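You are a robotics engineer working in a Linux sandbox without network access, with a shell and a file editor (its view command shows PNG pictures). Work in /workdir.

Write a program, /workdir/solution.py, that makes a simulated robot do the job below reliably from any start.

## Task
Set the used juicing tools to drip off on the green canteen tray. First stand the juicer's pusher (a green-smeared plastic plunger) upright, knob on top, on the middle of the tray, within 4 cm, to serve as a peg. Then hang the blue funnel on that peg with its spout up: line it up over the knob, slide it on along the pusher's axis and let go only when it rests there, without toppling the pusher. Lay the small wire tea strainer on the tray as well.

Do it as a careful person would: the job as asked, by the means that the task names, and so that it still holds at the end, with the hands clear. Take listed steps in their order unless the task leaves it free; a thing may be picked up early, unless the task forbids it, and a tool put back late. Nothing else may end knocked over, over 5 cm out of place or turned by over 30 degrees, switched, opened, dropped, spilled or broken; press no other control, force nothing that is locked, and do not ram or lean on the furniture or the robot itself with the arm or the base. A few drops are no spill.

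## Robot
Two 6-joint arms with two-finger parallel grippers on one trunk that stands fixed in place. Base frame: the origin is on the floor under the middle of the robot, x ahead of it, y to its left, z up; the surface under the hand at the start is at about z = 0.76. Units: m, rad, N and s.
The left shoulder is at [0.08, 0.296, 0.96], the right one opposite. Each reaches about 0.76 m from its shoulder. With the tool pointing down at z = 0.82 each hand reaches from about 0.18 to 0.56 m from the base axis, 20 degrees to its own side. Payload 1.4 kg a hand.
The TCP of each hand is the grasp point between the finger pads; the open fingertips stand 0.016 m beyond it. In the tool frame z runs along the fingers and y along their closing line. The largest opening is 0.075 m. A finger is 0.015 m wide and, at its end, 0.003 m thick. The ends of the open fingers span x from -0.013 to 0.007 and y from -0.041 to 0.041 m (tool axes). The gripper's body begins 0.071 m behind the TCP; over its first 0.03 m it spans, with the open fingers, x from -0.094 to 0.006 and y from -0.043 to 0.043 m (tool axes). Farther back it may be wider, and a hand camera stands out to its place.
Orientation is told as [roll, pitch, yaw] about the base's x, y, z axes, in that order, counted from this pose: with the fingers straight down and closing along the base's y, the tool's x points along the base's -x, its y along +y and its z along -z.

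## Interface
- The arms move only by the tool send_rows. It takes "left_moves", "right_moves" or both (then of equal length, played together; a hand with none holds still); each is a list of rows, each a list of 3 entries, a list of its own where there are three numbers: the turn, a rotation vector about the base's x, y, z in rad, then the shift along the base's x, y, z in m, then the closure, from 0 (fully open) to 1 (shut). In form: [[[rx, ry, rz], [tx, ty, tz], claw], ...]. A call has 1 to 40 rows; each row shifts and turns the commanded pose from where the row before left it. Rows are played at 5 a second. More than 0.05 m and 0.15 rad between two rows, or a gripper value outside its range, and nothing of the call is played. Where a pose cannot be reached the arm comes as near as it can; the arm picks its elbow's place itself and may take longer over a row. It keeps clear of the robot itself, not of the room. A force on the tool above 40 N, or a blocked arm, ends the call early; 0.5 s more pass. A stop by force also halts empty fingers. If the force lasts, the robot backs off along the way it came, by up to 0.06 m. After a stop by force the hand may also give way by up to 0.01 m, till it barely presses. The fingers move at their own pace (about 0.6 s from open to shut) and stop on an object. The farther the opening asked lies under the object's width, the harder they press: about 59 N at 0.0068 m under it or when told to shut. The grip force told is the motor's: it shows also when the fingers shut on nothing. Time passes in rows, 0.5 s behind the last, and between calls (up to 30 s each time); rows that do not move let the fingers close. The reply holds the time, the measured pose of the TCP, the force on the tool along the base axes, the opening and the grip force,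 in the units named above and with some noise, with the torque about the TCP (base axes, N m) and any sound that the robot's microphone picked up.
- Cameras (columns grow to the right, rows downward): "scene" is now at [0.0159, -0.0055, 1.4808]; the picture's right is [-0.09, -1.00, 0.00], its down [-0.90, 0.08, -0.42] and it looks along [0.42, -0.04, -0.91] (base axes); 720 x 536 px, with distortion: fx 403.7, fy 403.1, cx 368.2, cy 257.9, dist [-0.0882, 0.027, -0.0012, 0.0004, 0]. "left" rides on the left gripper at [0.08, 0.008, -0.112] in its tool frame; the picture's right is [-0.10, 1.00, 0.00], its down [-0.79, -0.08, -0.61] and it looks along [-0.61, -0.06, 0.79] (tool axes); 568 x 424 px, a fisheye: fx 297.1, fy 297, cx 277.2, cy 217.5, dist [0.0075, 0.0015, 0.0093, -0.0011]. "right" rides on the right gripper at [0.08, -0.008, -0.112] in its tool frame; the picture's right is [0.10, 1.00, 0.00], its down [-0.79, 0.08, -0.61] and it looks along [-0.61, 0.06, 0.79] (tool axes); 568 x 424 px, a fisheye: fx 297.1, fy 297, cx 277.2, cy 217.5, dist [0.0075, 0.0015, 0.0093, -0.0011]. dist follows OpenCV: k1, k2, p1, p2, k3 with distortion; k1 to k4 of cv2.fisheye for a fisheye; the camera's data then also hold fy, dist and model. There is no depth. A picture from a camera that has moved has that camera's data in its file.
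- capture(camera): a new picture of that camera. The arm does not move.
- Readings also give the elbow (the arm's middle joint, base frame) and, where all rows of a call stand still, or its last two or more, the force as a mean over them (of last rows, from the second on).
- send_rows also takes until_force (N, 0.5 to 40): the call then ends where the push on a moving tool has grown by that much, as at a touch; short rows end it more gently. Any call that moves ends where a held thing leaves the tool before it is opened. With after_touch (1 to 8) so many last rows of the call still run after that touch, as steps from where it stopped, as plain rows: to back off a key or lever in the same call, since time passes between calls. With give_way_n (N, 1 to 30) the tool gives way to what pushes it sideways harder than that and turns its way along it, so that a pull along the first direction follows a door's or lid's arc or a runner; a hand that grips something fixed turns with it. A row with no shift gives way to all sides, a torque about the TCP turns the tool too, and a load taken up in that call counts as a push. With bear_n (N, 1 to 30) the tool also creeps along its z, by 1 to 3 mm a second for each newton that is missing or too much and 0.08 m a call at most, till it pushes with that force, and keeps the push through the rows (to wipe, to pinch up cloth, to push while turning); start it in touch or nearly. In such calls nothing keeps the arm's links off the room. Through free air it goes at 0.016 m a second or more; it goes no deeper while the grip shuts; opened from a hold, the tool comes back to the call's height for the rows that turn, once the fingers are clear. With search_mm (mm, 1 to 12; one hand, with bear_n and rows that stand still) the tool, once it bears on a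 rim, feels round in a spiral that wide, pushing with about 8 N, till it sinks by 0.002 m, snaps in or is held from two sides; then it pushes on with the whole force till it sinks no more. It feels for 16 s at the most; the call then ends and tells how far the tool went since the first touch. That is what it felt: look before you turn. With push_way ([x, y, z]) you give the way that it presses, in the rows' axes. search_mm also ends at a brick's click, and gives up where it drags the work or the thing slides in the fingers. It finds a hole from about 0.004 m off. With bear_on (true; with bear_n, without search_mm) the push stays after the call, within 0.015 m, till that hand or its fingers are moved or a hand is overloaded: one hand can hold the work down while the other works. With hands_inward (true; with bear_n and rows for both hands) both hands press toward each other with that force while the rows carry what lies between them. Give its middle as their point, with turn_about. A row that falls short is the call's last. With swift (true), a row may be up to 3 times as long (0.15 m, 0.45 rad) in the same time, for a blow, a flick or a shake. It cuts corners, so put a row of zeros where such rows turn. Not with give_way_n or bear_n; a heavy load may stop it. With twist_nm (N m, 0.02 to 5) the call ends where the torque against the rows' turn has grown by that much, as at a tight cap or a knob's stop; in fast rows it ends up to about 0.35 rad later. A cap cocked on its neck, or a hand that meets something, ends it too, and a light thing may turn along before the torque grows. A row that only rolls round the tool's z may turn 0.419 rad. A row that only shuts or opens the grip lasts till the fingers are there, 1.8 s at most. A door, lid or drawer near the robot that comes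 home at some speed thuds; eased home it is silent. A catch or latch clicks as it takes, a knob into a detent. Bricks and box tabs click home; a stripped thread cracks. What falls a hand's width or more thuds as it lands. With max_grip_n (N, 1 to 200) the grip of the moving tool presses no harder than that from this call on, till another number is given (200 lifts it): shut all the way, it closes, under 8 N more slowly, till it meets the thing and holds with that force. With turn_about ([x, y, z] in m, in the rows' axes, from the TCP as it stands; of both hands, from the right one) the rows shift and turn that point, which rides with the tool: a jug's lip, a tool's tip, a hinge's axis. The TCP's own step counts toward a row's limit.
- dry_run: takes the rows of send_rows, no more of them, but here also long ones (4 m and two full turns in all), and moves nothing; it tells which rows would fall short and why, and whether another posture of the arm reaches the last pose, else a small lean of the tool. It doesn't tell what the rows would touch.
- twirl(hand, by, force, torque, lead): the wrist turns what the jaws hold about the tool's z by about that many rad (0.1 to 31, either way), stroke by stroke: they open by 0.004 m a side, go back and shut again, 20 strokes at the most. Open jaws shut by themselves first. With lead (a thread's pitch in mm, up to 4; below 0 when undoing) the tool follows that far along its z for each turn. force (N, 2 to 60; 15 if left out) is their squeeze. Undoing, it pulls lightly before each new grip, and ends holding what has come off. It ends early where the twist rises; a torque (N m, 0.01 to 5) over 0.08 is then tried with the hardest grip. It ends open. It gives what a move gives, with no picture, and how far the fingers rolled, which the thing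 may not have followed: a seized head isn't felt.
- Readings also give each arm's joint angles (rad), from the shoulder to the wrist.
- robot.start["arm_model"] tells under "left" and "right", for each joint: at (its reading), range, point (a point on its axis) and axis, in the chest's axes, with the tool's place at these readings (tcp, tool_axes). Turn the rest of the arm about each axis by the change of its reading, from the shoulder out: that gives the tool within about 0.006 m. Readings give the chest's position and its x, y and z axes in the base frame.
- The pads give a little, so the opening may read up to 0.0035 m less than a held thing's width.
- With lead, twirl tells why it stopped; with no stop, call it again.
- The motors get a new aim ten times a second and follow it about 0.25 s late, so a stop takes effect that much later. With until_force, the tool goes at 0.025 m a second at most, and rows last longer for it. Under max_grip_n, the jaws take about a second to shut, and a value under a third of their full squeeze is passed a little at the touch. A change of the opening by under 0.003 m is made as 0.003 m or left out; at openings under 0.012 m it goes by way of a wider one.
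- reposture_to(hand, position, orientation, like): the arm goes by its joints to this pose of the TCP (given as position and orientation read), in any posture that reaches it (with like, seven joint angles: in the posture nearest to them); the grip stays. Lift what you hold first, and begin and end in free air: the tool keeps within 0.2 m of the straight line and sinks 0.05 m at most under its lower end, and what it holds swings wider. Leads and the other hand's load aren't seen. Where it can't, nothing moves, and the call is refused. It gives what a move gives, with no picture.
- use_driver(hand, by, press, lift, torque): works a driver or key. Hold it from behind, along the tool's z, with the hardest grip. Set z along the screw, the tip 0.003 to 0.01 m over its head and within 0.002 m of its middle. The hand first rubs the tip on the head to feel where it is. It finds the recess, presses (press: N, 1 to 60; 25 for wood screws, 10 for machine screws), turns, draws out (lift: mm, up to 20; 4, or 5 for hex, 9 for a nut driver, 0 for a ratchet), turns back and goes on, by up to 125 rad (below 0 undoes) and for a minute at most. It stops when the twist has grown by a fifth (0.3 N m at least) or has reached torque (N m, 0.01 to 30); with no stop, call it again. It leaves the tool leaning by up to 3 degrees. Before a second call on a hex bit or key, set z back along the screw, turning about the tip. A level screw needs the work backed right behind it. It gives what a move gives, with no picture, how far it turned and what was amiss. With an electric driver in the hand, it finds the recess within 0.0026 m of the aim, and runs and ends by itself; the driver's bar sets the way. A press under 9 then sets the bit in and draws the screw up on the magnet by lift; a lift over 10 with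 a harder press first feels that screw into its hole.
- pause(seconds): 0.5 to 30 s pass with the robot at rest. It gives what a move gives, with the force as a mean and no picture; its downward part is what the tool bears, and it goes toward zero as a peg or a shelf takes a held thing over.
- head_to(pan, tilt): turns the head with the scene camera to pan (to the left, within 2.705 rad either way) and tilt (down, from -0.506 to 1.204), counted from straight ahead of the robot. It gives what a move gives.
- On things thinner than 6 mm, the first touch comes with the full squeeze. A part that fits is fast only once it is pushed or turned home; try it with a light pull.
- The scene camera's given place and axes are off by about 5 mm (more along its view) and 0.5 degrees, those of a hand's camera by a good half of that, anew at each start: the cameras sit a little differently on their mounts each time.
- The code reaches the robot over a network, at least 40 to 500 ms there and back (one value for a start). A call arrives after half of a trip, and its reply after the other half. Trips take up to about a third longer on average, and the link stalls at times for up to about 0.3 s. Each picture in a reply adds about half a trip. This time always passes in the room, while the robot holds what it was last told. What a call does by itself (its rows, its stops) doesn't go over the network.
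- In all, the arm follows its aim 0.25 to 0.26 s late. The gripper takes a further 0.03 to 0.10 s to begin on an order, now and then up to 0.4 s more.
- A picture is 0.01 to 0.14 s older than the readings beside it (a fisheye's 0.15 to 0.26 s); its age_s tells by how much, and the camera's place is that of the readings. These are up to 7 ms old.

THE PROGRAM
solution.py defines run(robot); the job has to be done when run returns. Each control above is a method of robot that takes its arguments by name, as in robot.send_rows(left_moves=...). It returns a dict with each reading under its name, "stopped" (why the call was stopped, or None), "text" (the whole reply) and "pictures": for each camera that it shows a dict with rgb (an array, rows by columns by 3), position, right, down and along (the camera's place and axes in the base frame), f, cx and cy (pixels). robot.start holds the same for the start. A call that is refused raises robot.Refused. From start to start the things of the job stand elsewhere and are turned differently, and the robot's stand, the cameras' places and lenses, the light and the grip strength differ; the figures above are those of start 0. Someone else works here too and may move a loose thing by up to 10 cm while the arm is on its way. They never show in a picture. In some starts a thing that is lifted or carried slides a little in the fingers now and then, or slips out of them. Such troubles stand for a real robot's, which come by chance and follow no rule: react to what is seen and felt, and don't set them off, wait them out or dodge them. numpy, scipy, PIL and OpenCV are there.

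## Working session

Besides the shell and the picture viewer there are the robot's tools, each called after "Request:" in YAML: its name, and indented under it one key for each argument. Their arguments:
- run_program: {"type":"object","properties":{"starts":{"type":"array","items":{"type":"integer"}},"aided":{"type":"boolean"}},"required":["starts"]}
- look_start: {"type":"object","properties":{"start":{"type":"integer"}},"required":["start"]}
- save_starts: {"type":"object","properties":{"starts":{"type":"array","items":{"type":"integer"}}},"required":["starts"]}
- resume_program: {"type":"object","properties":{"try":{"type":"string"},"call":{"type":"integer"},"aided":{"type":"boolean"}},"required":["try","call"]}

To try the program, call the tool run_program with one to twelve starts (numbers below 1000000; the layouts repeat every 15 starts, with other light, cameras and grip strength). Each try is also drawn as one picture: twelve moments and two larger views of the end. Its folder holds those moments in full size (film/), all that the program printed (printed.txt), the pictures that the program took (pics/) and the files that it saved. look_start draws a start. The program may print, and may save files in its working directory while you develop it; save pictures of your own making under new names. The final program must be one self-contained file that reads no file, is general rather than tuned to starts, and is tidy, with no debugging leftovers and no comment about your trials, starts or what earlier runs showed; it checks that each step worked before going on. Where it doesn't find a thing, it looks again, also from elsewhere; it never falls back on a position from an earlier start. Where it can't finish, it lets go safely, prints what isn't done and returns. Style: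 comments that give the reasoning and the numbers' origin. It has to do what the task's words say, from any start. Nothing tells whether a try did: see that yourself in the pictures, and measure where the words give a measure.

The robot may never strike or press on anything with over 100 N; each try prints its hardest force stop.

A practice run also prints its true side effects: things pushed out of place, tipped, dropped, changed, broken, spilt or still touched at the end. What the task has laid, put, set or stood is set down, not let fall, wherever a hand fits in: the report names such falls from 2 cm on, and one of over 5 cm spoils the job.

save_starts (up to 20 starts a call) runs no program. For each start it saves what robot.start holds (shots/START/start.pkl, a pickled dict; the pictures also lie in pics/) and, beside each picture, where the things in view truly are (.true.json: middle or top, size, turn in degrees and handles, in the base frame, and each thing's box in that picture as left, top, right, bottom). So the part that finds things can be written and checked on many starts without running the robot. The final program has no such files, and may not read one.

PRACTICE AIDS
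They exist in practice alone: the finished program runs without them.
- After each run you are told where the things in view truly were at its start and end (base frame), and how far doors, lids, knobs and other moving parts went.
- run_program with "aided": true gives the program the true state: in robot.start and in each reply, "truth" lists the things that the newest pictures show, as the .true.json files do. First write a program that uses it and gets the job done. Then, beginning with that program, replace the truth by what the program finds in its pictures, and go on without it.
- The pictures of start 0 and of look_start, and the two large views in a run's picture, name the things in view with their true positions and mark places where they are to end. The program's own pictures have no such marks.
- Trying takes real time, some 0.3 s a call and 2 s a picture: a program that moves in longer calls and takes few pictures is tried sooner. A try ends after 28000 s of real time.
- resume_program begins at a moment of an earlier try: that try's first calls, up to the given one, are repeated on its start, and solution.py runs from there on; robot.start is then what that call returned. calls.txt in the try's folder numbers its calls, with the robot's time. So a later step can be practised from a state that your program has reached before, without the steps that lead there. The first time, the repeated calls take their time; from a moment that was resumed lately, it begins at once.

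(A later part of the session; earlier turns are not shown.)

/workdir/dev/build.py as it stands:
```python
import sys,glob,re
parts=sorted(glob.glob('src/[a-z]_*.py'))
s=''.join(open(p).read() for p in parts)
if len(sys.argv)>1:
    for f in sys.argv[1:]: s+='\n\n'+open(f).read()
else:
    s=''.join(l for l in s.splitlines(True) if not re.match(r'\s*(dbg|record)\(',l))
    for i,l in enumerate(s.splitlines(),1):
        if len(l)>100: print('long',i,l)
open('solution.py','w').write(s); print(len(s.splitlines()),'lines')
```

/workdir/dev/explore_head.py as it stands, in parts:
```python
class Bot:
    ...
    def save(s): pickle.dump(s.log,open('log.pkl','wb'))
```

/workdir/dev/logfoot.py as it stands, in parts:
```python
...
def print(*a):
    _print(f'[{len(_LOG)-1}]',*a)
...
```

View /workdir/runs/043_start31/film.png

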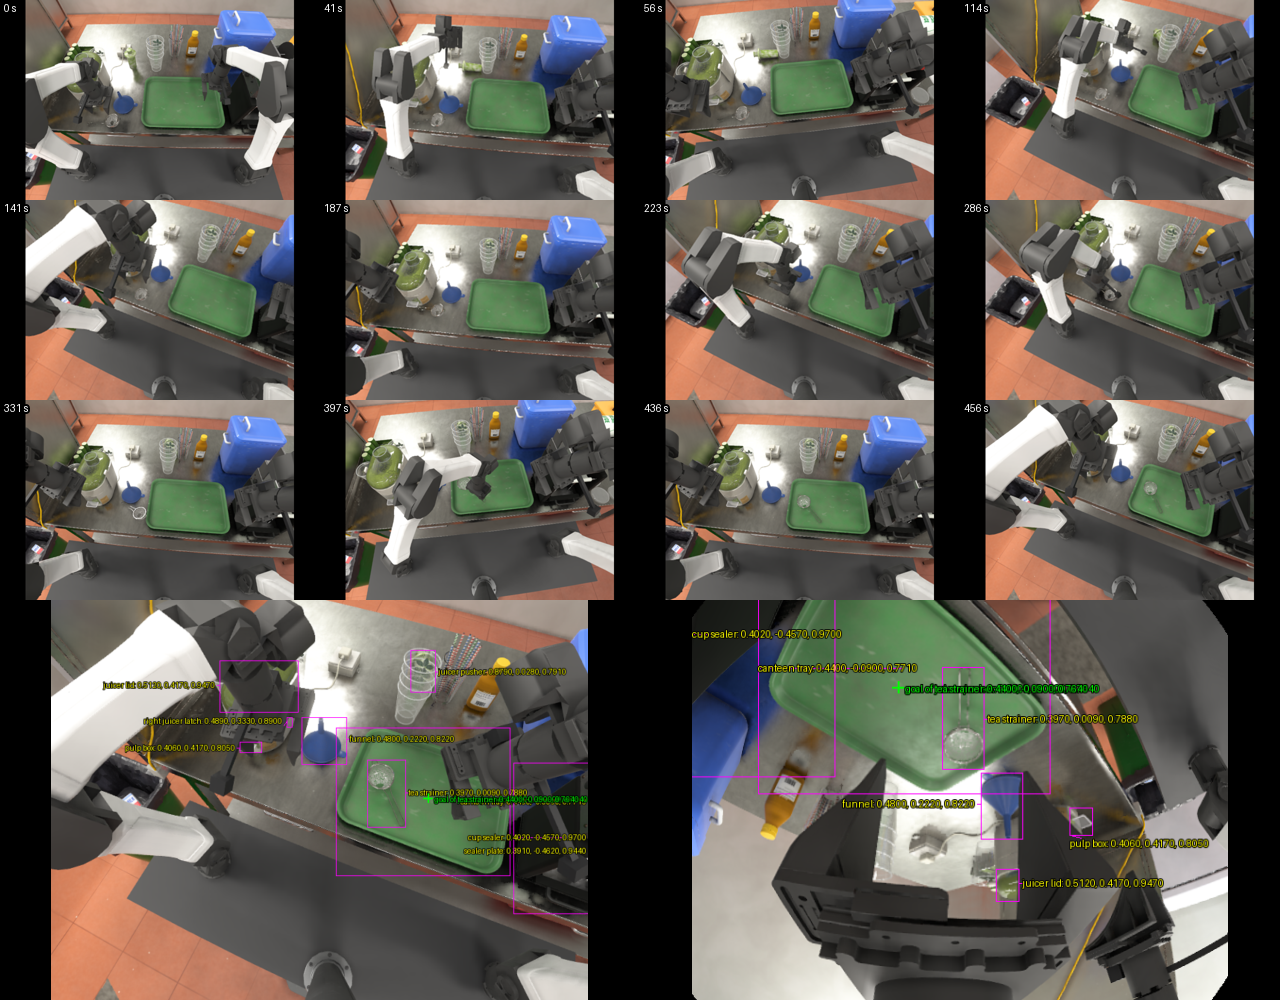

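```bash
cd /workdir; cat src/g_job.py
```

```text
# ---------------------------------------------------------------------------------------------
# The job

def lookout(x, y, z, heading, lean):
    return frame([x, y, z], tool_axes(heading * DEG, lean * DEG))


# Where to look from: the head's pan and tilt, the left hand, the right hand.  The hands are well
# above the juicer and to the sides of the head's view.  What glare, a finger or the picture's
# edge hides from one set shows from the next.
LOOKOUTS = [((0.1, 1.0), lookout(0.25, 0.35, 1.07, -25, 20), lookout(0.24, -0.24, 1.07, 25, 28)),
            ((-0.1, 1.1), lookout(0.22, 0.33, 1.02, -5, 5), lookout(0.25, -0.25, 1.06, 0, 15)),
            ((0.4, 1.1), lookout(0.24, 0.22, 1.06, 10, 15), lookout(0.27, -0.12, 1.07, 40, 17))]
TRIES = 8       # for each step; a fall takes up to four of them
TIGHT = 0.008   # with less room than this for the hand, way is made first if that can be done

# A move: with this grip (of this width) the hand carries or slides the thing to one of the places
# on the base.
Plan = namedtuple("Plan", "room thing base places hand grip width sliding", defaults=[None] * 7)


def approach(thing, grips, share):
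    """The tool's poses on the way in to grips, with a share of the way still to go.  At first all
    of the hand is above the thing, so it does no harm if that has been moved."""
    poses = thing.pose @ grips
    rise = thing.cloud()[:, 2].max() + 0.055 - poses[..., 2, 3]
    return backed_off(poses, share * rise, share * 0.055)


class Job:
    def __init__(self, robot):
        self.robot = robot
        self.hands = [Hand(robot, side) for side in ("left", "right")]
        self.scene = Scene(robot, self.hands)
        self.things = self.scene.things
        self.tried = []         # the tool's poses at the grips that it has gone for
        self.steps = {self.stand_pusher: "stand the pusher on the middle of the tray",
                      self.hang_funnel: "hang the funnel on the pusher",
                      self.lay_strainer: "lay the strainer on the tray"}

    # -- Moving and looking

    def rise(self):
        """The hands start in free air and hide the counter: straight up first, then aside."""
        for hand, goal in zip(self.hands, LOOKOUTS[0][1:]):
            ups = [lookout(*hand.pose[:2, 3], 1.05, 0, lean) for lean in range(10, 70, 5)]
            leeway = hand.balls(ups, FULL_OPENING)[1]
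            hand.go([ups[np.argmax(np.minimum(leeway, 0.01))], goal])
            hand.calibrate()

    def travel(self, hand, goal):
        """Take the hand to the goal, a margin clear of everything or as clear as at either end."""
        load, room = hand.load, self.scene.room(hand, hand.load)
        points = placed(inv(hand.grip), load.skin[::3]) if load else np.zeros((0, 3))

        def gaps(poses):
            balls, leeway = hand.balls(poses, hand.opening, np.c_[points, np.zeros(len(points))])
            centres, radii = balls[..., :3], balls[..., 3]
            return np.c_[np.minimum(room.gaps(centres), room.heights(centres)) - radii,
                         leeway + 0.025]

        def passable(a, b):
            return (gaps(line_between(a, b, 0.012)) >= needed).all()

        for margin in (0.03, 0.015):
            needed = np.minimum(gaps([hand.pose, goal]).min(0) - 0.003, margin)
            if route := find_route(hand.pose, goal, passable, carrying=bool(load)):
                dbg('route', [p[:3, 3].round(3).tolist() for p in route], needed.min().round(3), margin)
                return self.carry(hand, route) if load else hand.go(route)
        raise Setback(f"the {hand.side} hand has no free way")

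    def carry(self, hand, route):
        """A load that slides down in the fingers could catch on the tray's rim and drag the tray
        along.  So within its own length of the rim it is looked at after every 0.05 m."""
        load, grip = hand.load, hand.grip
        way = np.concatenate([line_between(*leg, 0.025) for leg in zip([hand.pose, *route], route)])
        length = norm(load.skin - grip[:3, 3], axis=1).max()
        near = cKDTree(self.things[Tray].cloud()).query(way[:, :3, 3])[0] < length + 0.02
        for stage in np.split(way, [i for i in range(2, len(way), 2) if near[i:i + 2].any()]):
            hand.go(stage)
            self.scene.find_in_hand(hand, self.scene.view(hand))
            if load.off(hand.pose @ inv(grip)) > 0.015:     # half the route's margin
                raise Setback(f"the {load.name} has slid in the fingers")

    def look_around(self, first):
        """Survey the counter from one set of lookouts after another till everything is found."""
        missing = [Funnel, Pusher, Strainer]
        for (pan, tilt), *goals in LOOKOUTS[first:] + LOOKOUTS[:first]:
            self.robot.head_to(pan=pan, tilt=tilt)
            for hand, goal in zip(self.hands, goals):
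                # While the obstacles are unknown, only the head moves.
                if self.scene.boxes and norm(hand.pose[:3, 3] - goal[:3, 3]) > 0.03:
                    with suppress(Setback):     # then it looks from where it has got to
                        self.travel(hand, goal)
                        hand.set_opening(FULL_OPENING)
            missing = self.scene.survey(missing)
            if not missing:
                return
        print("Not found:", ", ".join(kind.name for kind in missing))

    # -- Planning.  Places are poses in the frame of a base: the tray, or the pusher as a peg.

    def vacant(self, thing, base, places, margin):
        """Those of the places where the thing is clear of all but a peg that it is to hang on."""
        room = Room(self.scene.boxes, self.scene.all_but(thing, base))
        return [place for place in places
                if room.gaps(placed(base.pose @ place, thing.skin[::3])).min() > margin]

    def best_place(self, plan):
        """The place that leaves the hand most room: that room, and the place.  Among equals it is
        the one that takes the least turning."""
        _, thing, base, places, hand, grip, width, _ = plan
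        room, poses = self.scene.room(hand, thing, base), base.pose @ places @ grip
        clear = np.min([hand.clearance(frame(up * UP) @ poses, width, room)
                        for up in (0, thing.at(base.pose @ places[0]).lift)], axis=0)
        turning = Rotation.from_matrix(poses[:, :3, :3] @ (thing.pose @ grip)[:3, :3].T)
        best = np.argmax(np.minimum(clear, 0.03) + 0.05 * np.minimum(clear, 0.06)
                         - 0.001 * turning.magnitude())
        return clear[best], places[best]

    def plan(self, thing, base, places, sliding=False):
        """The hand and the grip that leave most room, in taking the thing and in putting it down.

        Room beyond 0.03 m counts little.  Then a steep grip is preferred, one near the thing's
        middle and with that on the camera's side, one not tried there before, and the left hand,
        which leaves the head's view free.
        """
        places = [place @ spin for place in self.vacant(thing, base, places, 0.005)
                  for spin in thing.spins]
        if not places:
            return Plan(0)
        options, ways = [(-1, Plan(0))], thing.pinches() if sliding else thing.grips(places[0])
        for hand, (grips, width, flaw) in product(self.hands, ways):
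            room, poses = self.scene.room(hand, thing), thing.pose @ grips
            take = np.min([hand.clearance(approach(thing, grips, share), width, room)
                           for share in (0, 1)], axis=0)
            plan = Plan(0, thing, base, places, hand, grips[take.argmax()], width, sliding)
            put = self.best_place(plan)[0] if take.max() > 0 else 0     # the same for the family
            middle, least = placed(inv(grips[0]), thing.middle), np.minimum(take, put)
            worth = (np.minimum(least, 0.03) + 0.05 * (np.minimum(take, 0.06) + min(put, 0.06))
                     - 0.008 * poses[:, 2, 2] - 0.1 * norm(middle) + 0.008 * (middle[0] > 0)
                     - sum(0.01 * (norm(poses - pose, axis=(1, 2)) < 0.2) for pose in self.tried)
                     + 0.004 * (hand.side == "left") - flaw)
            options += [(worth[i], plan._replace(room=least[i], grip=grips[i]))
                        for i in np.flatnonzero(least > 0)]
        return max(options, key=lambda option: option[0])[1]

    def spare_places(self, thing):
        """A sample of places where the thing can be left, resting as it does now: on the tray,
        or on the counter to its left unless it could roll away there."""
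        spots = grid(np.arange(-2, 3) * 0.04, np.arange(-3, 4 if thing.toppled else 10) * 0.04)
        places = [shifted(rest, [x, y, Tray.floor * (y < Tray.half[1])])
                  for x, y in spots for rest in thing.rests()[int(thing.toppled)]]
        places = self.vacant(thing, self.things[Tray], places, 0.02)
        return np.random.default_rng(len(self.tried)).permutation(places)[:30]

    def nearby_places(self, thing):
        """Places a short slide away, short of the counter's edge, which runs at least 0.03 m in
        front of the tray."""
        tray = self.things[Tray]
        places = [inv(tray.pose) @ shifted(thing.pose, way)
                  for way in np.r_[ring(0.04, 0, 8)[1:], ring(0.07, 0, 12)[1:]]]
        return np.array([place for place in self.vacant(thing, tray, places, 0.005)
                         if placed(place, thing.skin)[:, 0].min() > -Tray.half[0] - 0.03])

    def plan_ahead(self, thing, base, places, movable):
        """The plan for this move or, if that is tight, for one that makes way for it: a toppled
        thing is laid down the right way round, a neighbour is set aside, or the strainer is drawn
        away from what it lies along."""
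        def room_with(other, pose):
            other.pose, real = pose, other.pose
            room, other.pose = self.plan(thing, base, places).room, real
            return room

        def most_helpful(other, spare):
            rooms = np.array([room_with(other, tray.pose @ place) for place in spare])
            dbg('detour', other.name, rooms.round(3))
            return spare[rooms > max(TIGHT, 0.7 * rooms.max(initial=0))]

        tray, plan = self.things[Tray], self.plan(thing, base, places)
        for other in movable:
            if plan.room < TIGHT and (
                    thing.toppled if other is thing else
                    other is not base and room_with(other, shifted(other.pose, -UP)) > TIGHT):
                detour = self.plan_ahead(other, tray, most_helpful(other, self.spare_places(other)),
                                         [each for each in movable if each is not other])
                plan = max(plan, detour, key=lambda each: each.room)
        if plan.room < TIGHT and type(thing) is Strainer:
            detour = self.plan(thing, tray, most_helpful(thing, self.nearby_places(thing)), True)
            plan = max(plan, detour, key=lambda each: each.room)
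        return plan

    # -- Handling

    def pick(self, plan):
        """Close in on the thing, with a new look before each part of the way, and grip it."""
        _, thing, _, _, hand, grip, width, sliding = plan
        self.tried.append(thing.pose @ grip)
        self.travel(hand, approach(thing, grip, 1))
        hand.set_opening(opening_for(width))
        for share in (0.6, 0.25, 0, 0):
            # From over the strainer's bowl, too little of the handle shows to tell its ends apart.
            self.scene.watch(hand, thing, [thing.pose] if sliding else thing.lookalikes())
            hand.settle(approach(thing, grip, share), 0.005 if share else 0.0015)
        if norm((hand.pose - thing.pose @ grip)[:3, 3]) > 0.006:    # more than friction leaves
            raise Setback(f"the {hand.side} hand does not get to the {thing.name}")
        hand.set_opening(0)
        dbg('width', hand.opening)
        if abs(hand.opening - width) > 0.006:
            raise Setback(f"the fingers have missed the {thing.name}")

    def slide(self, plan):
        """Draw the thing to the best of the places.  The gripped end is raised by 0.01 m for
        that: a bowl that drags tips the soft wrist, and then presses on the counter and jams."""
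        hand, goal = plan.hand, plan.base.pose @ self.best_place(plan)[1]
        for tool in (hand.pose, goal @ plan.grip):
            hand.settle(shifted(tool, 0.01 * UP), 0.004)
        hand.nudge(-0.01 * UP)
        plan.thing.pose = goal

    def descend(self, hand, base, place, rise):
        """Bring the load straight down on its place, lining it up anew each time the height has
        about halved, till touch and sight agree that it rests there."""
        load, grip, heights = hand.load, hand.grip, np.geomspace(rise, 0.018, 2 + (rise > 0.05))
        for height in heights:
            self.scene.follow(hand, base)
            if norm(step_between(grip, hand.grip)[3:]) > 10 * DEG:      # too much to turn blindly
                raise Setback(f"the {load.name} has swung in the fingers")
            hand.settle(shifted(base.pose @ place, height * UP) @ hand.grip,
                        0.003 if height > heights[-1] else 0.0015)
        touched = hand.lower(load.position[2] - (base.pose @ place)[2, 3], 0.006)
        self.scene.follow(hand, base)
        goal = base.pose @ place
        miss = step_between(goal, load.pose)
        dbg('rests', touched, (miss * [1e3, 1e3, 1e3, 57, 57, 57]).round(1))
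        # The height tells most: on the tray's rim, or off the peg's axis, the load rests too high.
        # The pusher rights itself from twice this tilt.
        aside, height, tilt = norm(miss[:2]), abs(miss[2]), norm(miss[3:5])
        if not touched or aside > 0.03 or height > 0.012 or tilt > 8 * DEG:
            raise Setback(f"the {load.name} does not come to rest in its place")
        load.pose = shifted(goal, miss[:3] * [1, 1, 0])

    def put(self, plan):
        """Carry the load over the best of the places and let it down there."""
        load, base, hand = plan.thing, plan.base, plan.hand
        for last_try in (False, False, False, True):
            clear, place = self.best_place(plan._replace(grip=hand.grip))
            dbg('place', round(clear, 3), step_between(np.eye(4), place).round(3))
            if clear < -0.01:
                raise Setback(f"the {load.name} has turned too far in the fingers")
            rise = load.at(base.pose @ place).lift
            above = shifted(base.pose @ place, rise * UP)
            try:
                self.travel(hand, above @ hand.grip)
                return self.descend(hand, base, place, rise)
            except Setback:     # straight up first: any other way might drag peg or tray along
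                dbg('again', __import__('sys').exc_info()[1])
                up = np.clip(load.at(above).bottom - load.bottom, 0, rise)
                hand.settle(shifted(hand.pose, up * UP), 0.005)
                if last_try or not hand.holds:
                    raise

    def put_back(self, plan, taken):
        """Set the load down where it was taken, or failing that on whatever is below it.  If it
        has slipped out, it has to be sought anew."""
        _, load, _, _, hand, grip, width, _ = plan
        with suppress(Setback):
            hand.set_opening(0)         # for a fresh reading of what is between the fingers
            if hand.holds:
                tool, room = taken.pose @ hand.grip, self.scene.room(hand, load)
                if hand.clearance([tool], width, room)[0] < 0:
                    tool = taken.pose @ grip    # no room to undo a swing: it goes down as it hangs
                up = taken.lift + taken.bottom - load.at(tool @ inv(hand.grip)).bottom
                self.travel(hand, shifted(tool, up * UP))
        with suppress(Setback):
            if hand.holds:
                hand.lower(load.bottom - COUNTER_Z, doubt=load.bottom - COUNTER_Z)
        if not hand.holds:
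            del self.things[type(load)]
            self.scene.fallen.add(type(load))

    def move(self, thing, base, places):
        """Move the thing to one of the places on the base, or else make way for that.  The hand
        ends empty, come what may."""
        plan = self.plan_ahead(thing, base, places, [
            other for other in self.things.values() if type(other) is not Tray])
        if plan.room <= 0:
            raise Setback(f"neither hand can move the {thing.name}")
        thing, hand = plan.thing, plan.hand
        dbg('plan', hand.side, thing.name, round(plan.room, 3), 'site', plan.grip[:3, 3].round(3), 'lean', round(np.arccos(-plan.grip[2, 2]) / DEG), 'z', (thing.pose @ plan.grip)[:3, 2].round(2), 'x', (thing.pose @ plan.grip)[:3, 0].round(2), len(plan.places))
        try:
            self.pick(plan)
            if plan.sliding:
                return self.slide(plan)
            hand.load, hand.grip, hand.width = thing, inv(thing.pose) @ hand.pose, plan.width
            taken, error = thing.at(thing.pose), hand.error
            hand.settle(shifted(hand.pose, thing.lift * UP), 0.005)
            self.scene.find_in_hand(hand, self.scene.view(hand))
            self.put(plan)
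            hand.load = None
            self.scene.fallen.discard(type(thing))
        finally:
            if hand.load:
                hand.error = error      # as it was measured there
                self.put_back(plan, taken)
            hand.load = None
            hand.set_opening(opening_for(plan.width))
            hand.withdraw()

    # -- The steps

    def stand_pusher(self):
        self.move(self.things[Pusher], self.things[Tray], [frame(Tray.floor * UP)])

    def hang_funnel(self):
        self.move(self.things[Funnel], self.things[Pusher], [frame(Funnel.seat * UP)])

    def lay_strainer(self):
        """Anywhere on the tray's flat floor, but not under the funnel: that reaches 0.076 m from
        the middle with its tab, and the peg may stand 0.02 m off."""
        strainer, tray = self.things[Strainer], self.things[Tray]
        spots = grid(np.arange(-6, 7) * 0.015, np.arange(-10, 11) * 0.015, [Tray.floor])
        places = np.array([shifted(pose, spot) for pose in spun(np.eye(4), 15) for spot in spots])
        points = np.array([placed(place, strainer.skin)[:, :2] for place in places])
        fits = ((np.abs(points) < Tray.half_floor - 0.008).all((1, 2))
                & (norm(points, axis=2).min(1) > 0.095))
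        self.move(strainer, tray, places[fits])

    def open_steps(self):
        """The steps not seen to be done, in order, each with whether it can be done now."""
        tray, pusher, funnel, strainer = map(self.things.get, (Tray, Pusher, Funnel, Strainer))
        hangs = bool(pusher and funnel and funnel.hangs)
        # 0.04 m are allowed; 0.01 m of that is kept for what hanging the funnel may add.
        stands = (pusher and pusher.round
                  and norm((pusher.position - tray.position)[:2]) < (0.04 if hangs else 0.03))
        lies = strainer and tray.margin(strainer.cloud()) > -0.015
        steps = [(self.stand_pusher, Pusher, stands, pusher),
                 (self.hang_funnel, Funnel, hangs, funnel and stands),
                 (self.lay_strainer, Strainer, lies, strainer)]
        # What has only fallen into its place is taken up again and set down properly.
        return {step: bool(possible) for step, kind, there, possible in steps
                if not there or kind in self.scene.fallen}

    def do(self):
        tries, first = dict.fromkeys(self.steps, 0), 0
        self.rise()
        while True:
            self.look_around(first)
            step = next((step for step, possible in self.open_steps().items()
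                         if possible and tries[step] < TRIES), None)
            if step is None:
                return
            tries[step] += 1
            try:
                step()
                first = 0
            except Setback as setback:
                print(f"Could not {self.steps[step]} yet: {setback}")
                # The same lookouts might repeat a wrong finding, so repeated setbacks change them.
                first = (tries[step] - 1) % len(LOOKOUTS)


def run(robot):
    job = Job(robot)
    try:
        job.do()
    except (Setback, robot.Refused) as trouble:
        print("Giving up:", trouble)
    finally:
        left = [job.steps[step] for step in job.open_steps()]
        print("Not done: " + "; ".join(left) if left else "Done: all three tools are on the tray.")
```

```bash
cd /workdir; ls runs/043_start31/pics | head -40; python3 - <<'E'
from PIL import Image
import glob
fs=sorted(glob.glob('/workdir/runs/043_start31/pics/*'))
sel=[f for f in fs if f.endswith('.png') and any(f.split('/')[-1].startswith(p) for p in ('052','058','070','071','072'))]
print(sel)
ims=[Image.open(f).convert('RGB').resize((568,424)) for f in sel][:5]+[Image.open('/workdir/runs/043_start31/film/03_114s.png').convert('RGB').resize((568,424))]
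W=Image.new('RGB',(568*3,424*2))
for i,m in enumerate(ims): W.paste(m,(568*(i%3),424*(i//3)))
W.save('/tmp/v.png')
E
```

```text
000_left.json
000_left.png
000_right.json
000_right.png
000_scene.json
000_scene.png
002_left.json
002_left.png
005_right.json
005_right.png
007_scene.json
007_scene.png
008_left.json
008_left.png
009_right.json
009_right.png
013_left.json
013_left.png
015_left.json
015_left.png
018_left.json
018_left.png
020_left.json
020_left.png
032_scene.json
032_scene.png
033_left.json
033_left.png
034_right.json
034_right.png
039_scene.json
039_scene.png
040_left.json
040_left.png
041_right.json
041_right.png
048_scene.json
048_scene.png
049_left.json
049_left.png
[]
```

```bash
cd /workdir; cat src/b_things.py; cat src/e_hand.py
```

```text
# ---------------------------------------------------------------------------------------------
# The things.  Their measures come from outlines fitted to close views of them.

class Thing:
    """A rigid shape with a pose.  At rest its z is upright and its origin on the counter."""
    tint = None         # direction in Lab colour in which it differs from all around it, if any
    wires = ()          # half the widths of its wires; none where the contour is a plain edge
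    # Limits for View.match.  Below the first a picture tells nothing about the thing; the second
    # lies between what chance edges give and what the thing's own contour does.
    least_match, sure_match = 0.0, 0.0
    lift = 0.042        # takes it over the tray's rim (0.022 m) with the arm's error to spare
    round = False       # whether it looks the same when it is turned round the vertical
    toppled = False
    spins = [np.eye(4)]     # the turns that leave its shape as it is

    def __init__(self, pose):
        self.pose = pose

    @property
    def position(self):
        return self.pose[:3, 3]

    @property
    def bottom(self):
        return self.cloud()[:, 2].min()

    def at(self, pose):
        """A copy of it in another pose."""
        other = copy(self)
        other.pose = pose
        return other

    def cloud(self):
        """Points all over its surface (base frame)."""
        return placed(self.pose, self.skin)

    def off(self, pose):
        """How far any part of it is from where it would be in that pose."""
        return norm(self.cloud() - placed(pose, self.skin), axis=1).max()

    def lookalikes(self):
        """Its pose, and those that a fit might take for it."""
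        return [self.pose]

    def suits(self, grip, width):
        """Whether the fingers can close to this width there with nothing else of it in the way:
        nothing wider between them, and nothing as far back as the gripper's body or camera."""
        x, y, z = placed(inv(grip), self.skin).T
        between = (z < 0.018) & (x < 0.01) & (x > 0.8 * z - 0.018)      # the wedge of a finger
        # The body begins 0.071 m behind the TCP, and the camera on its +x side at about 0.09 m.
        return (np.abs(y[between]).max() < width / 2 + 0.003
                and (z > np.where(x < 0.01, -0.065, -0.085)).all())


class Turned(Thing):
    """A solid of revolution, given by its profile: (radius, height) from the foot up."""
    least_match, sure_match = 0.3, 0.49
    spins = spun(np.eye(4), 10)

    @property
    def toppled(self):
        return tilt_of(self.pose) > 30 * DEG

    @property
    def round(self):
        return not self.toppled

    @cached_property
    def skin(self):
        return np.concatenate([ring(r, z, 4 + int(600 * r))
                               for r, z in [*sampled(self.profile, 0.01)[0], *self.profile]])

    @classmethod
    def rests(cls):
        """The ways it can rest on a level top, with its middle over the origin: standing, or
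        lying on the two widest parts of its profile."""
        (r1, z1), (r2, z2) = cls.profile[cls.lies_on]
        axes = turn([0, np.pi / 2 - np.arctan2(r2 - r1, z2 - z1), 0])
        origin = -np.r_[(axes @ cls.middle)[:2], (axes @ [r1, 0, z1])[2]]
        return [[np.eye(4)], spun(frame(origin, axes), 15)]

    def grips(self, place):
        """The ways to take it to such a place.  Each is a family of tool poses that differ by a
        turn round the axis, the width there, and a flaw: how much room it is worth to avoid it.

        Upright, it is held at the first site, from which the fingers can leave upwards.  Taking
        it slantwise lets the hand's camera see its foot.  Lying, it is taken any way that works.
        """
        sites = self.sites if self.at(place).toppled else self.sites[:1]
        ways = (product(sites, range(35, 76, 5), [0]) if self.round else
                product(sites, range(35, 146, 10), [0, np.pi]))
        grips = [(width, frame(height * UP, tool_axes(0, lean * DEG))
                  @ frame(-short * UP, turn(roll * UP)))
                 for (height, width, short), lean, roll in ways]
        return [(self.spins @ grip, width, 0) for width, grip in grips if self.suits(grip, width)]

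    def evidence(self, views):
        """Above 1 if it is there.  One of the three cameras may see nothing of it."""
        return np.mean(sorted(view.match(self) for view in views)[1:]) / self.sure_match

    def radius_at(self, height):
        r, z = self.profile.T
        return np.interp(height, z + 1e-9 * np.arange(len(z)), r, left=0, right=0)

    def contour(self, eye, spacing):
        """Visible points where the surface turns away from the eye, and tangents (own frame).

        The tangents run counter-clockwise round the shape as the eye sees it.
        """
        r, z = self.profile.T
        rise, run = np.diff(z), np.diff(r)
        distance, bearing = np.hypot(*eye[:2]), np.arctan2(eye[1], eye[0])
        # Band i faces the eye where swing[i] * cos(angle from the bearing) + level[i] > 0.
        swing, level = rise * distance, -run * (eye[2] - z[:-1]) - rise * r[:-1]
        parts = []
        for i in range(len(rise)):
            if abs(level[i]) < abs(swing[i]):
                points, ways = sampled(self.profile[i:i + 2], spacing)
                for side in (1, -1):
                    angle = bearing + side * np.arccos(-level[i] / swing[i])
                    plane = np.array([[np.cos(angle), np.sin(angle), 0], UP])
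                    parts.append((points @ plane, side * ways @ plane))
            if i > 0 and run[i - 1] * rise[i] > rise[i - 1] * run[i]:       # a convex edge
                points, ways = sampled(ring(r[i], z[i]), spacing)
                cosine = np.cos(np.arctan2(points[:, 1], points[:, 0]) - bearing)
                below, above = (swing[k] * cosine + level[k] > 0 for k in (i - 1, i))
                ways = ways * np.where(above, 1, -1)[:, None]
                parts.append((points[below != above], ways[below != above]))
        points, ways = map(np.concatenate, zip(*parts))
        hidden = self.hides(points, eye)
        return points[~hidden], ways[~hidden]

    def hides(self, points, eye):
        """For each point, whether the solid lies between it and the eye (own frame)."""
        sight = (eye - points) / norm(eye - points, axis=1)[:, None]
        # Probe the 0.18 m of each line of sight that are nearest to the solid.
        first = np.maximum(((self.middle - points) * sight).sum(1) - 0.09, 0.003)
        depths = first[:, None] + np.arange(0, 0.18, 0.003)
        ahead = points[:, None] + sight[:, None] * depths[..., None]
        return (norm(ahead[..., :2], axis=2) < self.radius_at(ahead[..., 2]) - 3e-4).any(1)


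class Pusher(Turned):
    name = "pusher"
    # Tapered body, flange, the knob's stem and its cap.
    profile = np.array([(0, 0), (22, 0), (23, 1.5), (25.5, 108.5), (35, 108.5), (35, 116.5),
                        (13.7, 121.5), (13.7, 136.6), (16.2, 142), (16.2, 144.5), (13.6, 146),
                        (0, 146)]) / 1000
    lies_on = [2, 4]    # corners of the profile: foot and flange
    middle = np.array([0, 0, 0.085])
    size = 0.028        # half the width of its patch of colour
    # Where to grip: the height, the width there, and how far the TCP stops short of the axis.
    # A shallow grip lets the hand roll to the side without a fingertip meeting the counter.
    sites = [(0.14, 0.031, 0), (0.065, 0.049, 0), (0.065, 0.049, 0.008), (0.02, 0.047, 0.008)]

    @staticmethod
    def likeness(view):
        return view.colour(55, 105, 0.12)       # yellowish green


class Funnel(Turned):
    name = "funnel"
    # Rim, cone and spout.
    profile = np.array([(0, 0), (57.5, 0), (57.5, 5), (8.4, 71.4), (5.8, 125), (0, 125)]) / 1000
    lies_on = [2, 4]    # the rim and the spout's end
    middle = np.array([0, 0, 0.025])
    size = 0.055
    tint = np.float32([0, 0.3, -0.95])
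    sites = [(0.093, 0.016, 0), (0.093, 0.016, 0.006)]          # low on the spout
    seat = 0.0875       # how far above the pusher's foot the rim is when the cone meets the knob

    @cached_property
    def skin(self):
        tab = ring(0.076, 0.002)[:-1]       # a small tab on the rim, which may point anywhere
        return np.r_[super().skin, tab[placed(self.pose, tab)[:, 2] > COUNTER_Z]]

    @classmethod
    def rests(cls):
        return super().rests() + [[frame(cls.seat * UP)]]

    @property
    def lift(self):
        return 0.09 if self.hangs else super().lift     # the knob reaches 0.06 m into it

    @property
    def hangs(self):
        """Nothing but the peg can hold it up in the air."""
        return self.round and self.position[2] > COUNTER_Z + 0.8 * self.seat

    @staticmethod
    def likeness(view):
        return view.colour(200, 245, 0.3)       # blue


class Strainer(Thing):
    """The origin is under the bowl and the handle slopes down along x to the counter."""
    name = "strainer"
    middle = np.array([0, 0, 0.03])
    size = 0.034
    wires = (0.0012, 0.0022)                # handle and rim
    least_match, sure_match = 0.14, 0.35    # steel wire shows faintly on a steel counter
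    lift = 0.07                             # if it swings in the fingers, the bowl drops 0.04 m
    plane = frame([0, 0, 0.0346], turn([0, 13.5 * DEG, 0]))     # of the rim and the handle
    bend = ring(1, 0, 12)[:7, [1, 0, 2]]                        # half a circle, bulging along x
    handle = np.r_[[(35, 9.8, 0), (55, 6.1, 0)], 7.9 * bend + (131.3, 0, 0),
                   [(55, -6.1, 0), (35, -9.8, 0)]] / 1000
    hook = (-7.1 * bend - (38.6, 0, 2.2)) / 1000
    # Where to grip: how far from the bowl's middle, how deep the fingertips reach past the
    # wires, and the flaw.  At the first site the wires are parallel and 19 mm clear of the
    # counter.  The others hold less well, but keep off the tray's rim if it lies across that.
    sites = [(0.068, 0.012, 0), (0.053, 0.012, 0.008), (0.068, 0.007, 0.012),
             (0.053, 0.007, 0.016), (0.09, 0.007, 0.014), (0.115, 0.007, 0.016)]

    @cached_property
    def skin(self):
        bowl = [ring(0.034 * np.cos(a), -0.034 * np.sin(a), 12) for a in (0.4, 0.8, 1.2, 1.5)]
        return np.r_[self.contour(None, 0.01)[0], placed(self.plane, np.concatenate(bowl))]

    @classmethod
    def rests(cls):
        return [spun(np.eye(4), 8)]

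    def grips(self, place):
        """From above, across the handle's two wires.  Leaning is a flaw too: it brings the camera
        down to a grazing view, which tells the height less well."""
        grips = [(frame(placed(self.plane, [along, 0, 0]) + (0.016 - depth) * UP,
                        tool_axes(heading, lean * DEG)), flaw + 0.03 * (lean * DEG) ** 2)
                 for (along, depth, flaw), heading, lean
                 in product(self.sites, (0, np.pi), range(-10, 31, 10))]
        return [([grip], 0.017, flaw) for grip, flaw in grips if self.suits(grip, 0.019)]

    def pinches(self):
        """Grips on either side of the rim, with one finger 0.01 m deep in the bowl.  They are too
        weak to carry it by, but will do to draw it over the counter.  The camera had best be on
        the handle's side (heading pi): from the other the fingers hide the handle."""
        return [([frame(placed(self.plane, [0, side, 0]) + 0.006 * UP,
                        tool_axes(heading, lean * DEG))],
                 0.003, 0.015 * (heading == 0) + 0.03 * (lean * DEG) ** 2)
                for side, heading, lean in product((0.033, -0.033), (0, np.pi), (-10, 0, 10, 20))]

    def lookalikes(self):
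        """Turned by 8 degrees, one wire of the handle lies where the other did; turned end for
        end, both do."""
        return [self.pose @ frame([shift, 0, 0], turn(angle * DEG * UP))
                for shift, angle in [(0, 0), (0, 8), (0, -8), (0.165, 180)]]

    def evidence(self, views):
        """Above 1 if it is there.  From afar the wire is faint, so the mesh counts too.  Summed
        over three pictures, the glitter of other things comes to about 1.15 at most."""
        mesh = placed(self.pose @ self.plane, np.r_[ring(0.01, -0.01, 8), ring(0.022, -0.008, 16)])
        beside = placed(self.pose @ self.plane, ring(0.05, -0.012, 24))
        return sum(view.match(self) + view.likeness_at(Strainer, mesh).mean()
                   - view.likeness_at(Strainer, beside).mean() for view in views) / 1.15

    def contour(self, eye, spacing):
        lines = [sampled(line, spacing) for line in (ring(0.0338, 0), self.handle, self.hook)]
        points, ways = map(np.concatenate, zip(*lines))
        return placed(self.plane, points), ways @ self.plane[:3, :3].T

    @staticmethod
    def likeness(view):
        """The mesh glitters: its brightness changes from pixel to pixel in every direction."""
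        weakest = np.sqrt(np.maximum(cv2.cornerMinEigenVal(view.lab[..., 0].copy(), 5, 3), 0))
        return weakest / (weakest + 0.5) * (view.hsv[..., 1] < 0.3)


class Tray(Thing):
    """The origin is under its middle and its long sides run along y."""
    name = "tray"
    least_match, sure_match = 0.1, 0.3      # the arms hide much of its rim
    tint = np.float32([0, -0.8, 0.6])
    floor = 0.004                           # its thickness
    half = np.array([0.16, 0.215])          # half the outer measures
    half_floor = np.array([0.13, 0.185])    # ... and those of the flat floor

    def __init__(self, pose):
        super().__init__(pose)
        # The rim is a flat lip and a sloping wall.
        self.skin = np.concatenate([sampled(self.loop(inset, z), 0.008)[0] for inset, z in
                                    [(0, 0.0223), (0.009, 0.0223), (0.02, 0.013)]])

    def loop(self, inset, z):
        """A line all round, this far in from the edge, whose corners have a radius of 52 mm."""
        arc = ring(0.052 - inset, z, 40)
        corners = [arc[10 * i:10 * i + 11] + np.r_[(self.half - 0.052) * signs, 0]
                   for i, signs in enumerate([(1, 1), (-1, 1), (-1, -1), (1, -1)])]
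        return np.concatenate(corners + [corners[0][:1]])

    def contour(self, eye, spacing):
        return sampled(self.loop(0, 0.0193), 2 * spacing)

    def margin(self, points):
        """How far the points lie inside the flat floor (the least; below 0 if outside)."""
        return (self.half_floor - np.abs(placed(inv(self.pose), points)[..., :2])).min((-1, -2))

    @staticmethod
    def likeness(view):
        return view.colour(103, 160, 0.2)       # a bluer green than the pusher's


class Fingers(Thing):
    """The edges of the fingers that the hand's own camera sees, in the tool frame."""
    back = np.array([(8.4, 1.7, 10.7), (8.3, 6.5, -15.3), (8.8, 21.2, -52)]) / 1000
    pad = np.array([(-2.8, -0.3, 13.6), (-16.4, -0.2, -1), (-42.5, 1.1, -33)]) / 1000

    def __init__(self, pose, opening):
        super().__init__(pose)
        self.edges = [[(edge + [0, opening / 2, 0]) * [1, side, 1]
                       for edge in (self.back, self.pad)] for side in (1, -1)]

    def contour(self, eye, spacing):
        lines = [sampled(edge, spacing) for finger in self.edges for edge in finger]
        return tuple(map(np.concatenate, zip(*lines)))


# ---------------------------------------------------------------------------------------------
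# The hands

class Hand:
    """One arm with its gripper and camera.

    The true pose is some millimetres and degrees off the reading.  That error is measured with
    the hand's camera and holds for poses nearby.  The reading in turn trails the aim, so the aim
    is corrected till the reading is right.
    """

    def __init__(self, robot, side):
        self.robot, self.side, self.arm = robot, side, Arm(robot.start, side)
        self.note(robot.start)
        self.aim, self.claw = self.reading, 0.0
        self.error = np.eye(4)
        camera = View(robot.start["pictures"][side]).stated
        self.mount = self.stated_mount = inv(self.reading) @ camera
        self.load = None    # what it holds
        self.grip = None    # the tool's pose in the frame of what it holds
        self.width = None   # of what it holds, at the grip

    @property
    def pose(self):
        return self.reading @ self.error

    @property
    def holds(self):
        return self.load is not None and self.opening > self.width / 2

    def note(self, reply):
        axes = Rotation.from_euler("xyz", reply[self.side + "_orientation"]).as_matrix()
        self.reading = frame(reply[self.side + "_position"], axes @ tool_axes(0, 0))
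        self.opening = reply[self.side + "_grip_width"]
        self.force = reply[self.side + "_ft_force"]

    def send(self, aims):
        """One row to each aim, then two at rest, so that a picture taken next is not stale."""
        aims = self.arm.within_reach(np.array([*aims, aims[-1], aims[-1]]))
        while aims:
            batch, aims = aims[:40], aims[40:]
            steps = map(step_between, [self.aim, *batch], batch)
            rows = [[step[3:].tolist(), step[:3].tolist(), self.claw] for step in steps]
            try:
                reply = self.robot.send_rows(**{self.side + "_moves": rows})
            except self.robot.Refused as refusal:
                raise Setback(f"a move of the {self.side} arm was refused: {refusal}") from None
            self.note(reply)
            # A row that falls short also ends the call, and leaves the aim where the tool is.
            # That does no harm within the routes' margin of the end.
            stop, short = reply["stopped"], "out of reach" in reply["text"]
            self.aim = self.reading if stop or short else batch[-1]
            if self.load:
                self.load.pose = self.pose @ inv(self.grip)
            if stop or norm((self.aim - batch[-1])[:3, 3]) > 0.03:
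                raise Setback(f"the {self.side} arm was stopped: {stop or 'out of reach'}")

    def go(self, route):
        """Through the poses of the route at 0.125 m/s, aiming high by what a load makes it sag."""
        aims, sag = [self.aim], 0.006 * UP * bool(self.load)
        for pose in route:
            aims += line_between(aims[-1], shifted(pose @ inv(self.error), sag), 0.025)
        self.send(aims[1:])

    def nudge(self, shift, rotation=(0, 0, 0)):
        """Move the aim at 0.05 m/s; the lead that it has on the tool stays."""
        self.send(line_between(self.aim, stepped(self.aim, np.r_[shift, rotation]), 0.01))

    def settle(self, pose, within):
        """Close in on the pose.  Friction holds the joints back, so it takes a few steps."""
        for _ in range(6):
            miss = step_between(self.pose, pose)
            if max(norm(miss[:3]), 0.1 * norm(miss[3:])) < within:
                return
            self.nudge(miss[:3], miss[3:])
            lead = step_between(self.reading, self.aim)[:3]
            # Friction and weight account for up to 0.03 m and 20 N at full reach, 7 N upwards.
            if norm(lead) > 0.04 or norm(self.force) > 25 or self.force[2] > 10:
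                self.nudge(-lead)
                raise Setback(f"something holds the {self.side} hand back")

    def lower(self, drop, doubt):
        """Lower the load till it rests, which should be after drop, give or take doubt (m).

        The force reading is too rough for things this light.  But once the load rests, the tool
        stays behind its aim by 2 mm more with every step of 2 mm.  The joints also stick and
        slip by some 3 mm, so a touch that comes too early has to show twice as clearly.  A load
        that gives way in the fingers hides all that; then twice the friction's force ends it.
        """
        expected, lags = self.pose[2, 3] - drop, []
        self.nudge(-max(drop - doubt, 0) * UP)
        for _ in range(15 + round(doubt / 0.001)):
            lags.append(self.reading[2, 3] - self.aim[2, 3])
            steps = 3 if self.pose[2, 3] < expected + 0.007 else 6
            behind = lags[-1] - max(lags[:-steps], default=np.inf)
            if rests := behind > 0.0015 * steps or self.force[2] > 14:
                break
            self.nudge(-0.002 * UP)
        dbg('lowered', round(1000 * (self.pose[2, 3] - expected), 1), 'after', len(lags), 'lag', round(1000 * (lags[-1] - lags[0]), 1), self.force)
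        # Take the push off, or the hand would jerk down on letting go.  0.002 m keep the load down.
        self.nudge(max(lags[-1] - lags[0] - 0.002, 0.003) * UP)
        return rests

    def set_opening(self, opening):
        self.claw = float(np.clip(1 - opening / FULL_OPENING, 0, 1))
        self.send([self.aim])

    def withdraw(self):
        """Up and back along the fingers, which takes them off a knob, a spout or a handle."""
        self.nudge((backed_off(self.pose, 0.05, 0.04) - self.pose)[:3, 3])

    def balls(self, poses, opening, carried=np.zeros((0, 4))):
        """Arm, gripper and the balls carried (tool frame) at the poses, and the arm's leeway."""
        poses = np.asarray(poses)
        links, leeway = self.arm.links(poses @ inv(self.error))
        own = np.r_[hand_balls(opening), carried]
        centres = own[:, :3] @ np.swapaxes(poses[:, :3, :3], 1, 2) + poses[:, None, :3, 3]
        own = np.dstack([centres, np.broadcast_to(own[:, 3], centres.shape[:2])])
        return np.concatenate([links, own], 1), leeway

    def body(self):
        return self.balls([self.pose], self.opening)[0][0]

    def clearance(self, poses, width, room):
        """For each pose the least of the arm's leeway and of the gaps, also on the fingertips'
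        way as they close to this width.  The counter's height is known well, so 5 mm over it
        are as good as 30 mm from anything else."""
        wide = opening_for(width)
        closing = np.r_[hand_balls((wide + width) / 2), hand_balls(width)]
        balls, leeway = self.balls(poses, wide, closing[closing[:, 2] > -0.01])
        centres, radii = balls[..., :3], balls[..., 3]
        gaps = np.minimum(room.gaps(centres) - radii, 6 * (room.heights(centres) - radii))
        return np.minimum(gaps.min(1), leeway)

    def view(self):
        view = View(self.robot.capture(camera=self.side)["pictures"][self.side])
        self.reading = view.stated @ inv(self.stated_mount)
        view.pose = self.pose @ self.mount
        return view

    def mask_gripper(self, view):
        view.mask_fingers(Fingers(self.pose, self.opening))
        body = placed(self.pose, grid([-0.09, 0.008], [-0.055, 0, 0.055], [-0.06, -0.1]))
        cv2.fillConvexPoly(view.usable, cv2.convexHull(view.project(body).astype(np.int32)), 0)

    def calibrate(self):
        """The camera sits some 3 mm off its stated place; the fingers in its picture tell how.
        They are so near that this shifts them by 10 pixels, hence the starts all around."""
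        view = self.view()
        fingers = Fingers(self.pose, self.opening)
        align_best(view, around(view.pose, 0.005) + around(view.pose, 0.01), [(view, fingers)],
                   {view: slack(0.004, 0.004, 0.3, 0.3)}, (8, 8, 5, 3, 2))
        self.mount = inv(self.pose) @ view.pose

    def adopt(self, view):
        """Take over what a fit has found out about the camera's pose and that of the load."""
        error = inv(self.reading) @ view.pose @ inv(self.mount)
        if norm(error[:3, 3]) > 0.045:      # with the head camera's, it stays under 0.03 m
            raise Setback(f"the pictures do not agree with the readings of the {self.side} arm")
        self.error = error
        if self.load:
            self.grip = inv(self.load.pose) @ self.pose
```

```bash
cd /workdir; ls runs/043_start31/pics | grep png | sed -n 20,40p; python3 - <<'E'
from PIL import Image
import glob
fs=sorted(glob.glob('/workdir/runs/043_start31/pics/*.png'))
names=[f.split('/')[-1] for f in fs]
i=[k for k,n in enumerate(names) if 53<=int(n[:3])<=90]
print([names[k] for k in i])
sel=[fs[k] for k in i][:8]
ims=[Image.open(f).convert('RGB').resize((500,373)) for f in sel]+[Image.open('/workdir/runs/043_start31/film/03_114s.png').convert('RGB').resize((500,373))]
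W=Image.new('RGB',(500*3,373*3))
for i,m in enumerate(ims): W.paste(m,(500*(i%3),373*(i//3)))
W.save('/tmp/v.png')
E
```

```text
049_left.png
050_right.png
054_left.png
056_left.png
059_left.png
062_left.png
069_left.png
084_scene.png
085_left.png
086_right.png
093_scene.png
094_left.png
095_right.png
102_scene.png
103_left.png
104_right.png
107_left.png
110_left.png
112_left.png
114_left.png
128_scene.png
['054_left.png', '056_left.png', '059_left.png', '062_left.png', '069_left.png', '084_scene.png', '085_left.png', '086_right.png']
```

View /tmp/v.png

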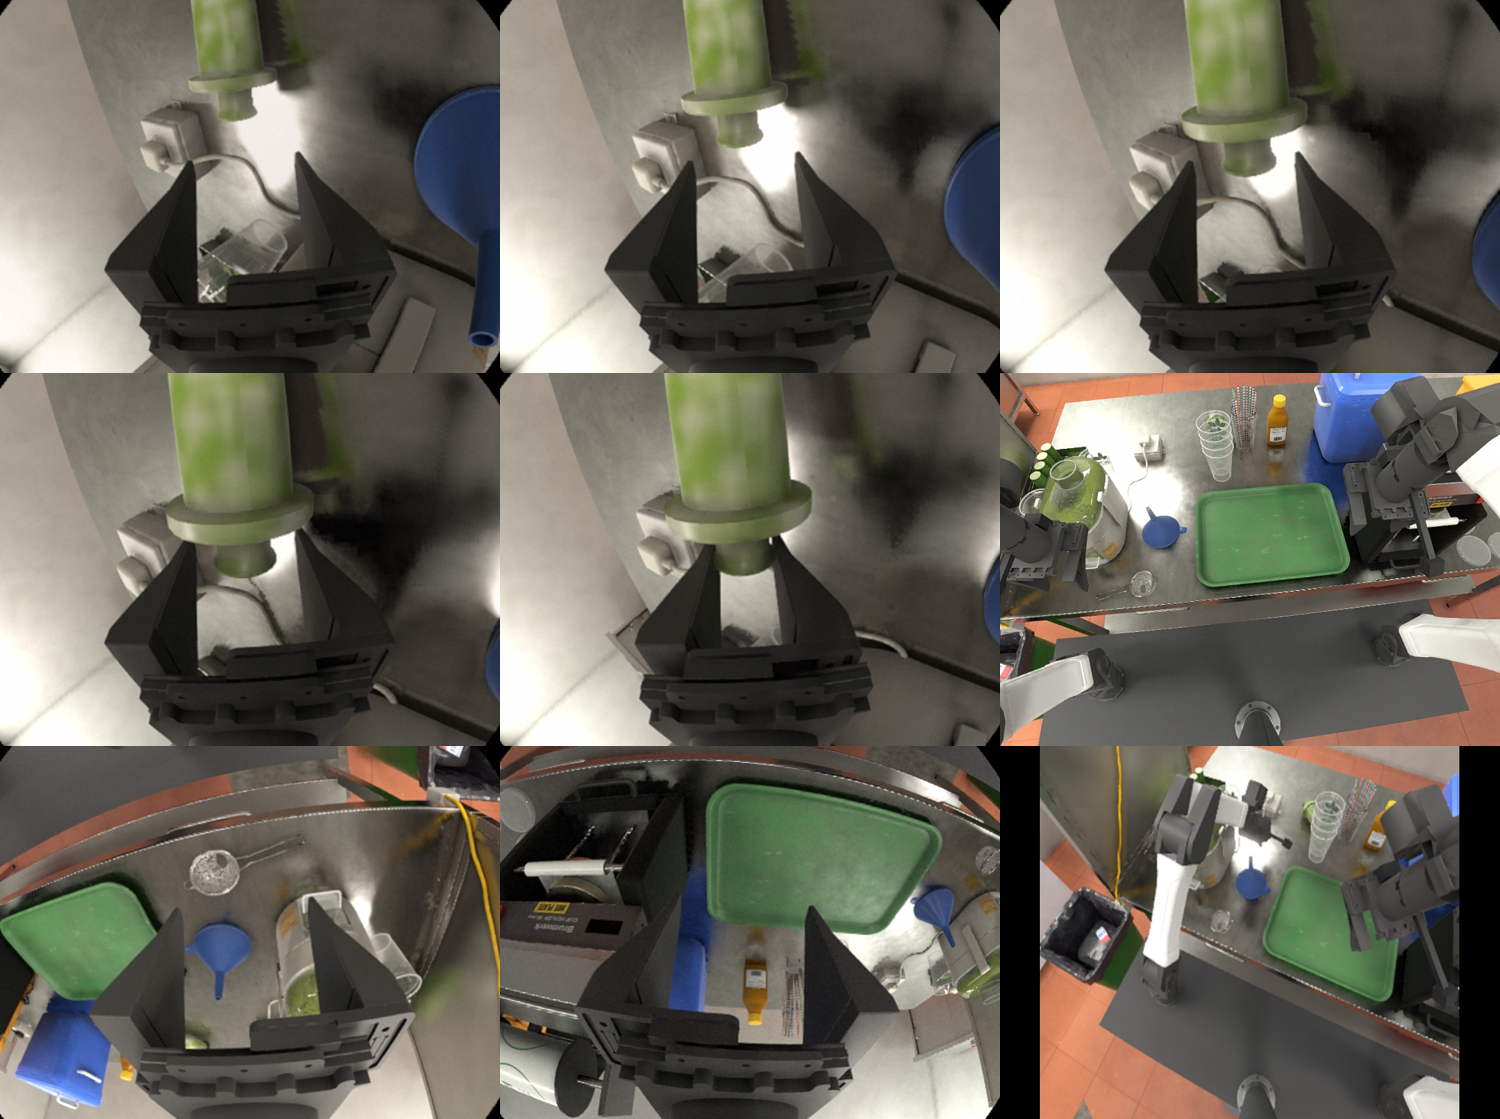

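```bash
cd /workdir; python3 dev/build.py; wc -l solution.py; grep -n "dbg\|prelude\|open(\|pickle\|truth" solution.py; python3 -m pyflakes solution.py 2>&1 | head; awk 'length>100' solution.py | head; cp solution.py /tmp/solution_044.py; rm -rf /tmp/src_v12; cp -r src /tmp/src_v12
```

```text
1601 lines
1601 solution.py
python3.13: No module named pyflakes
```

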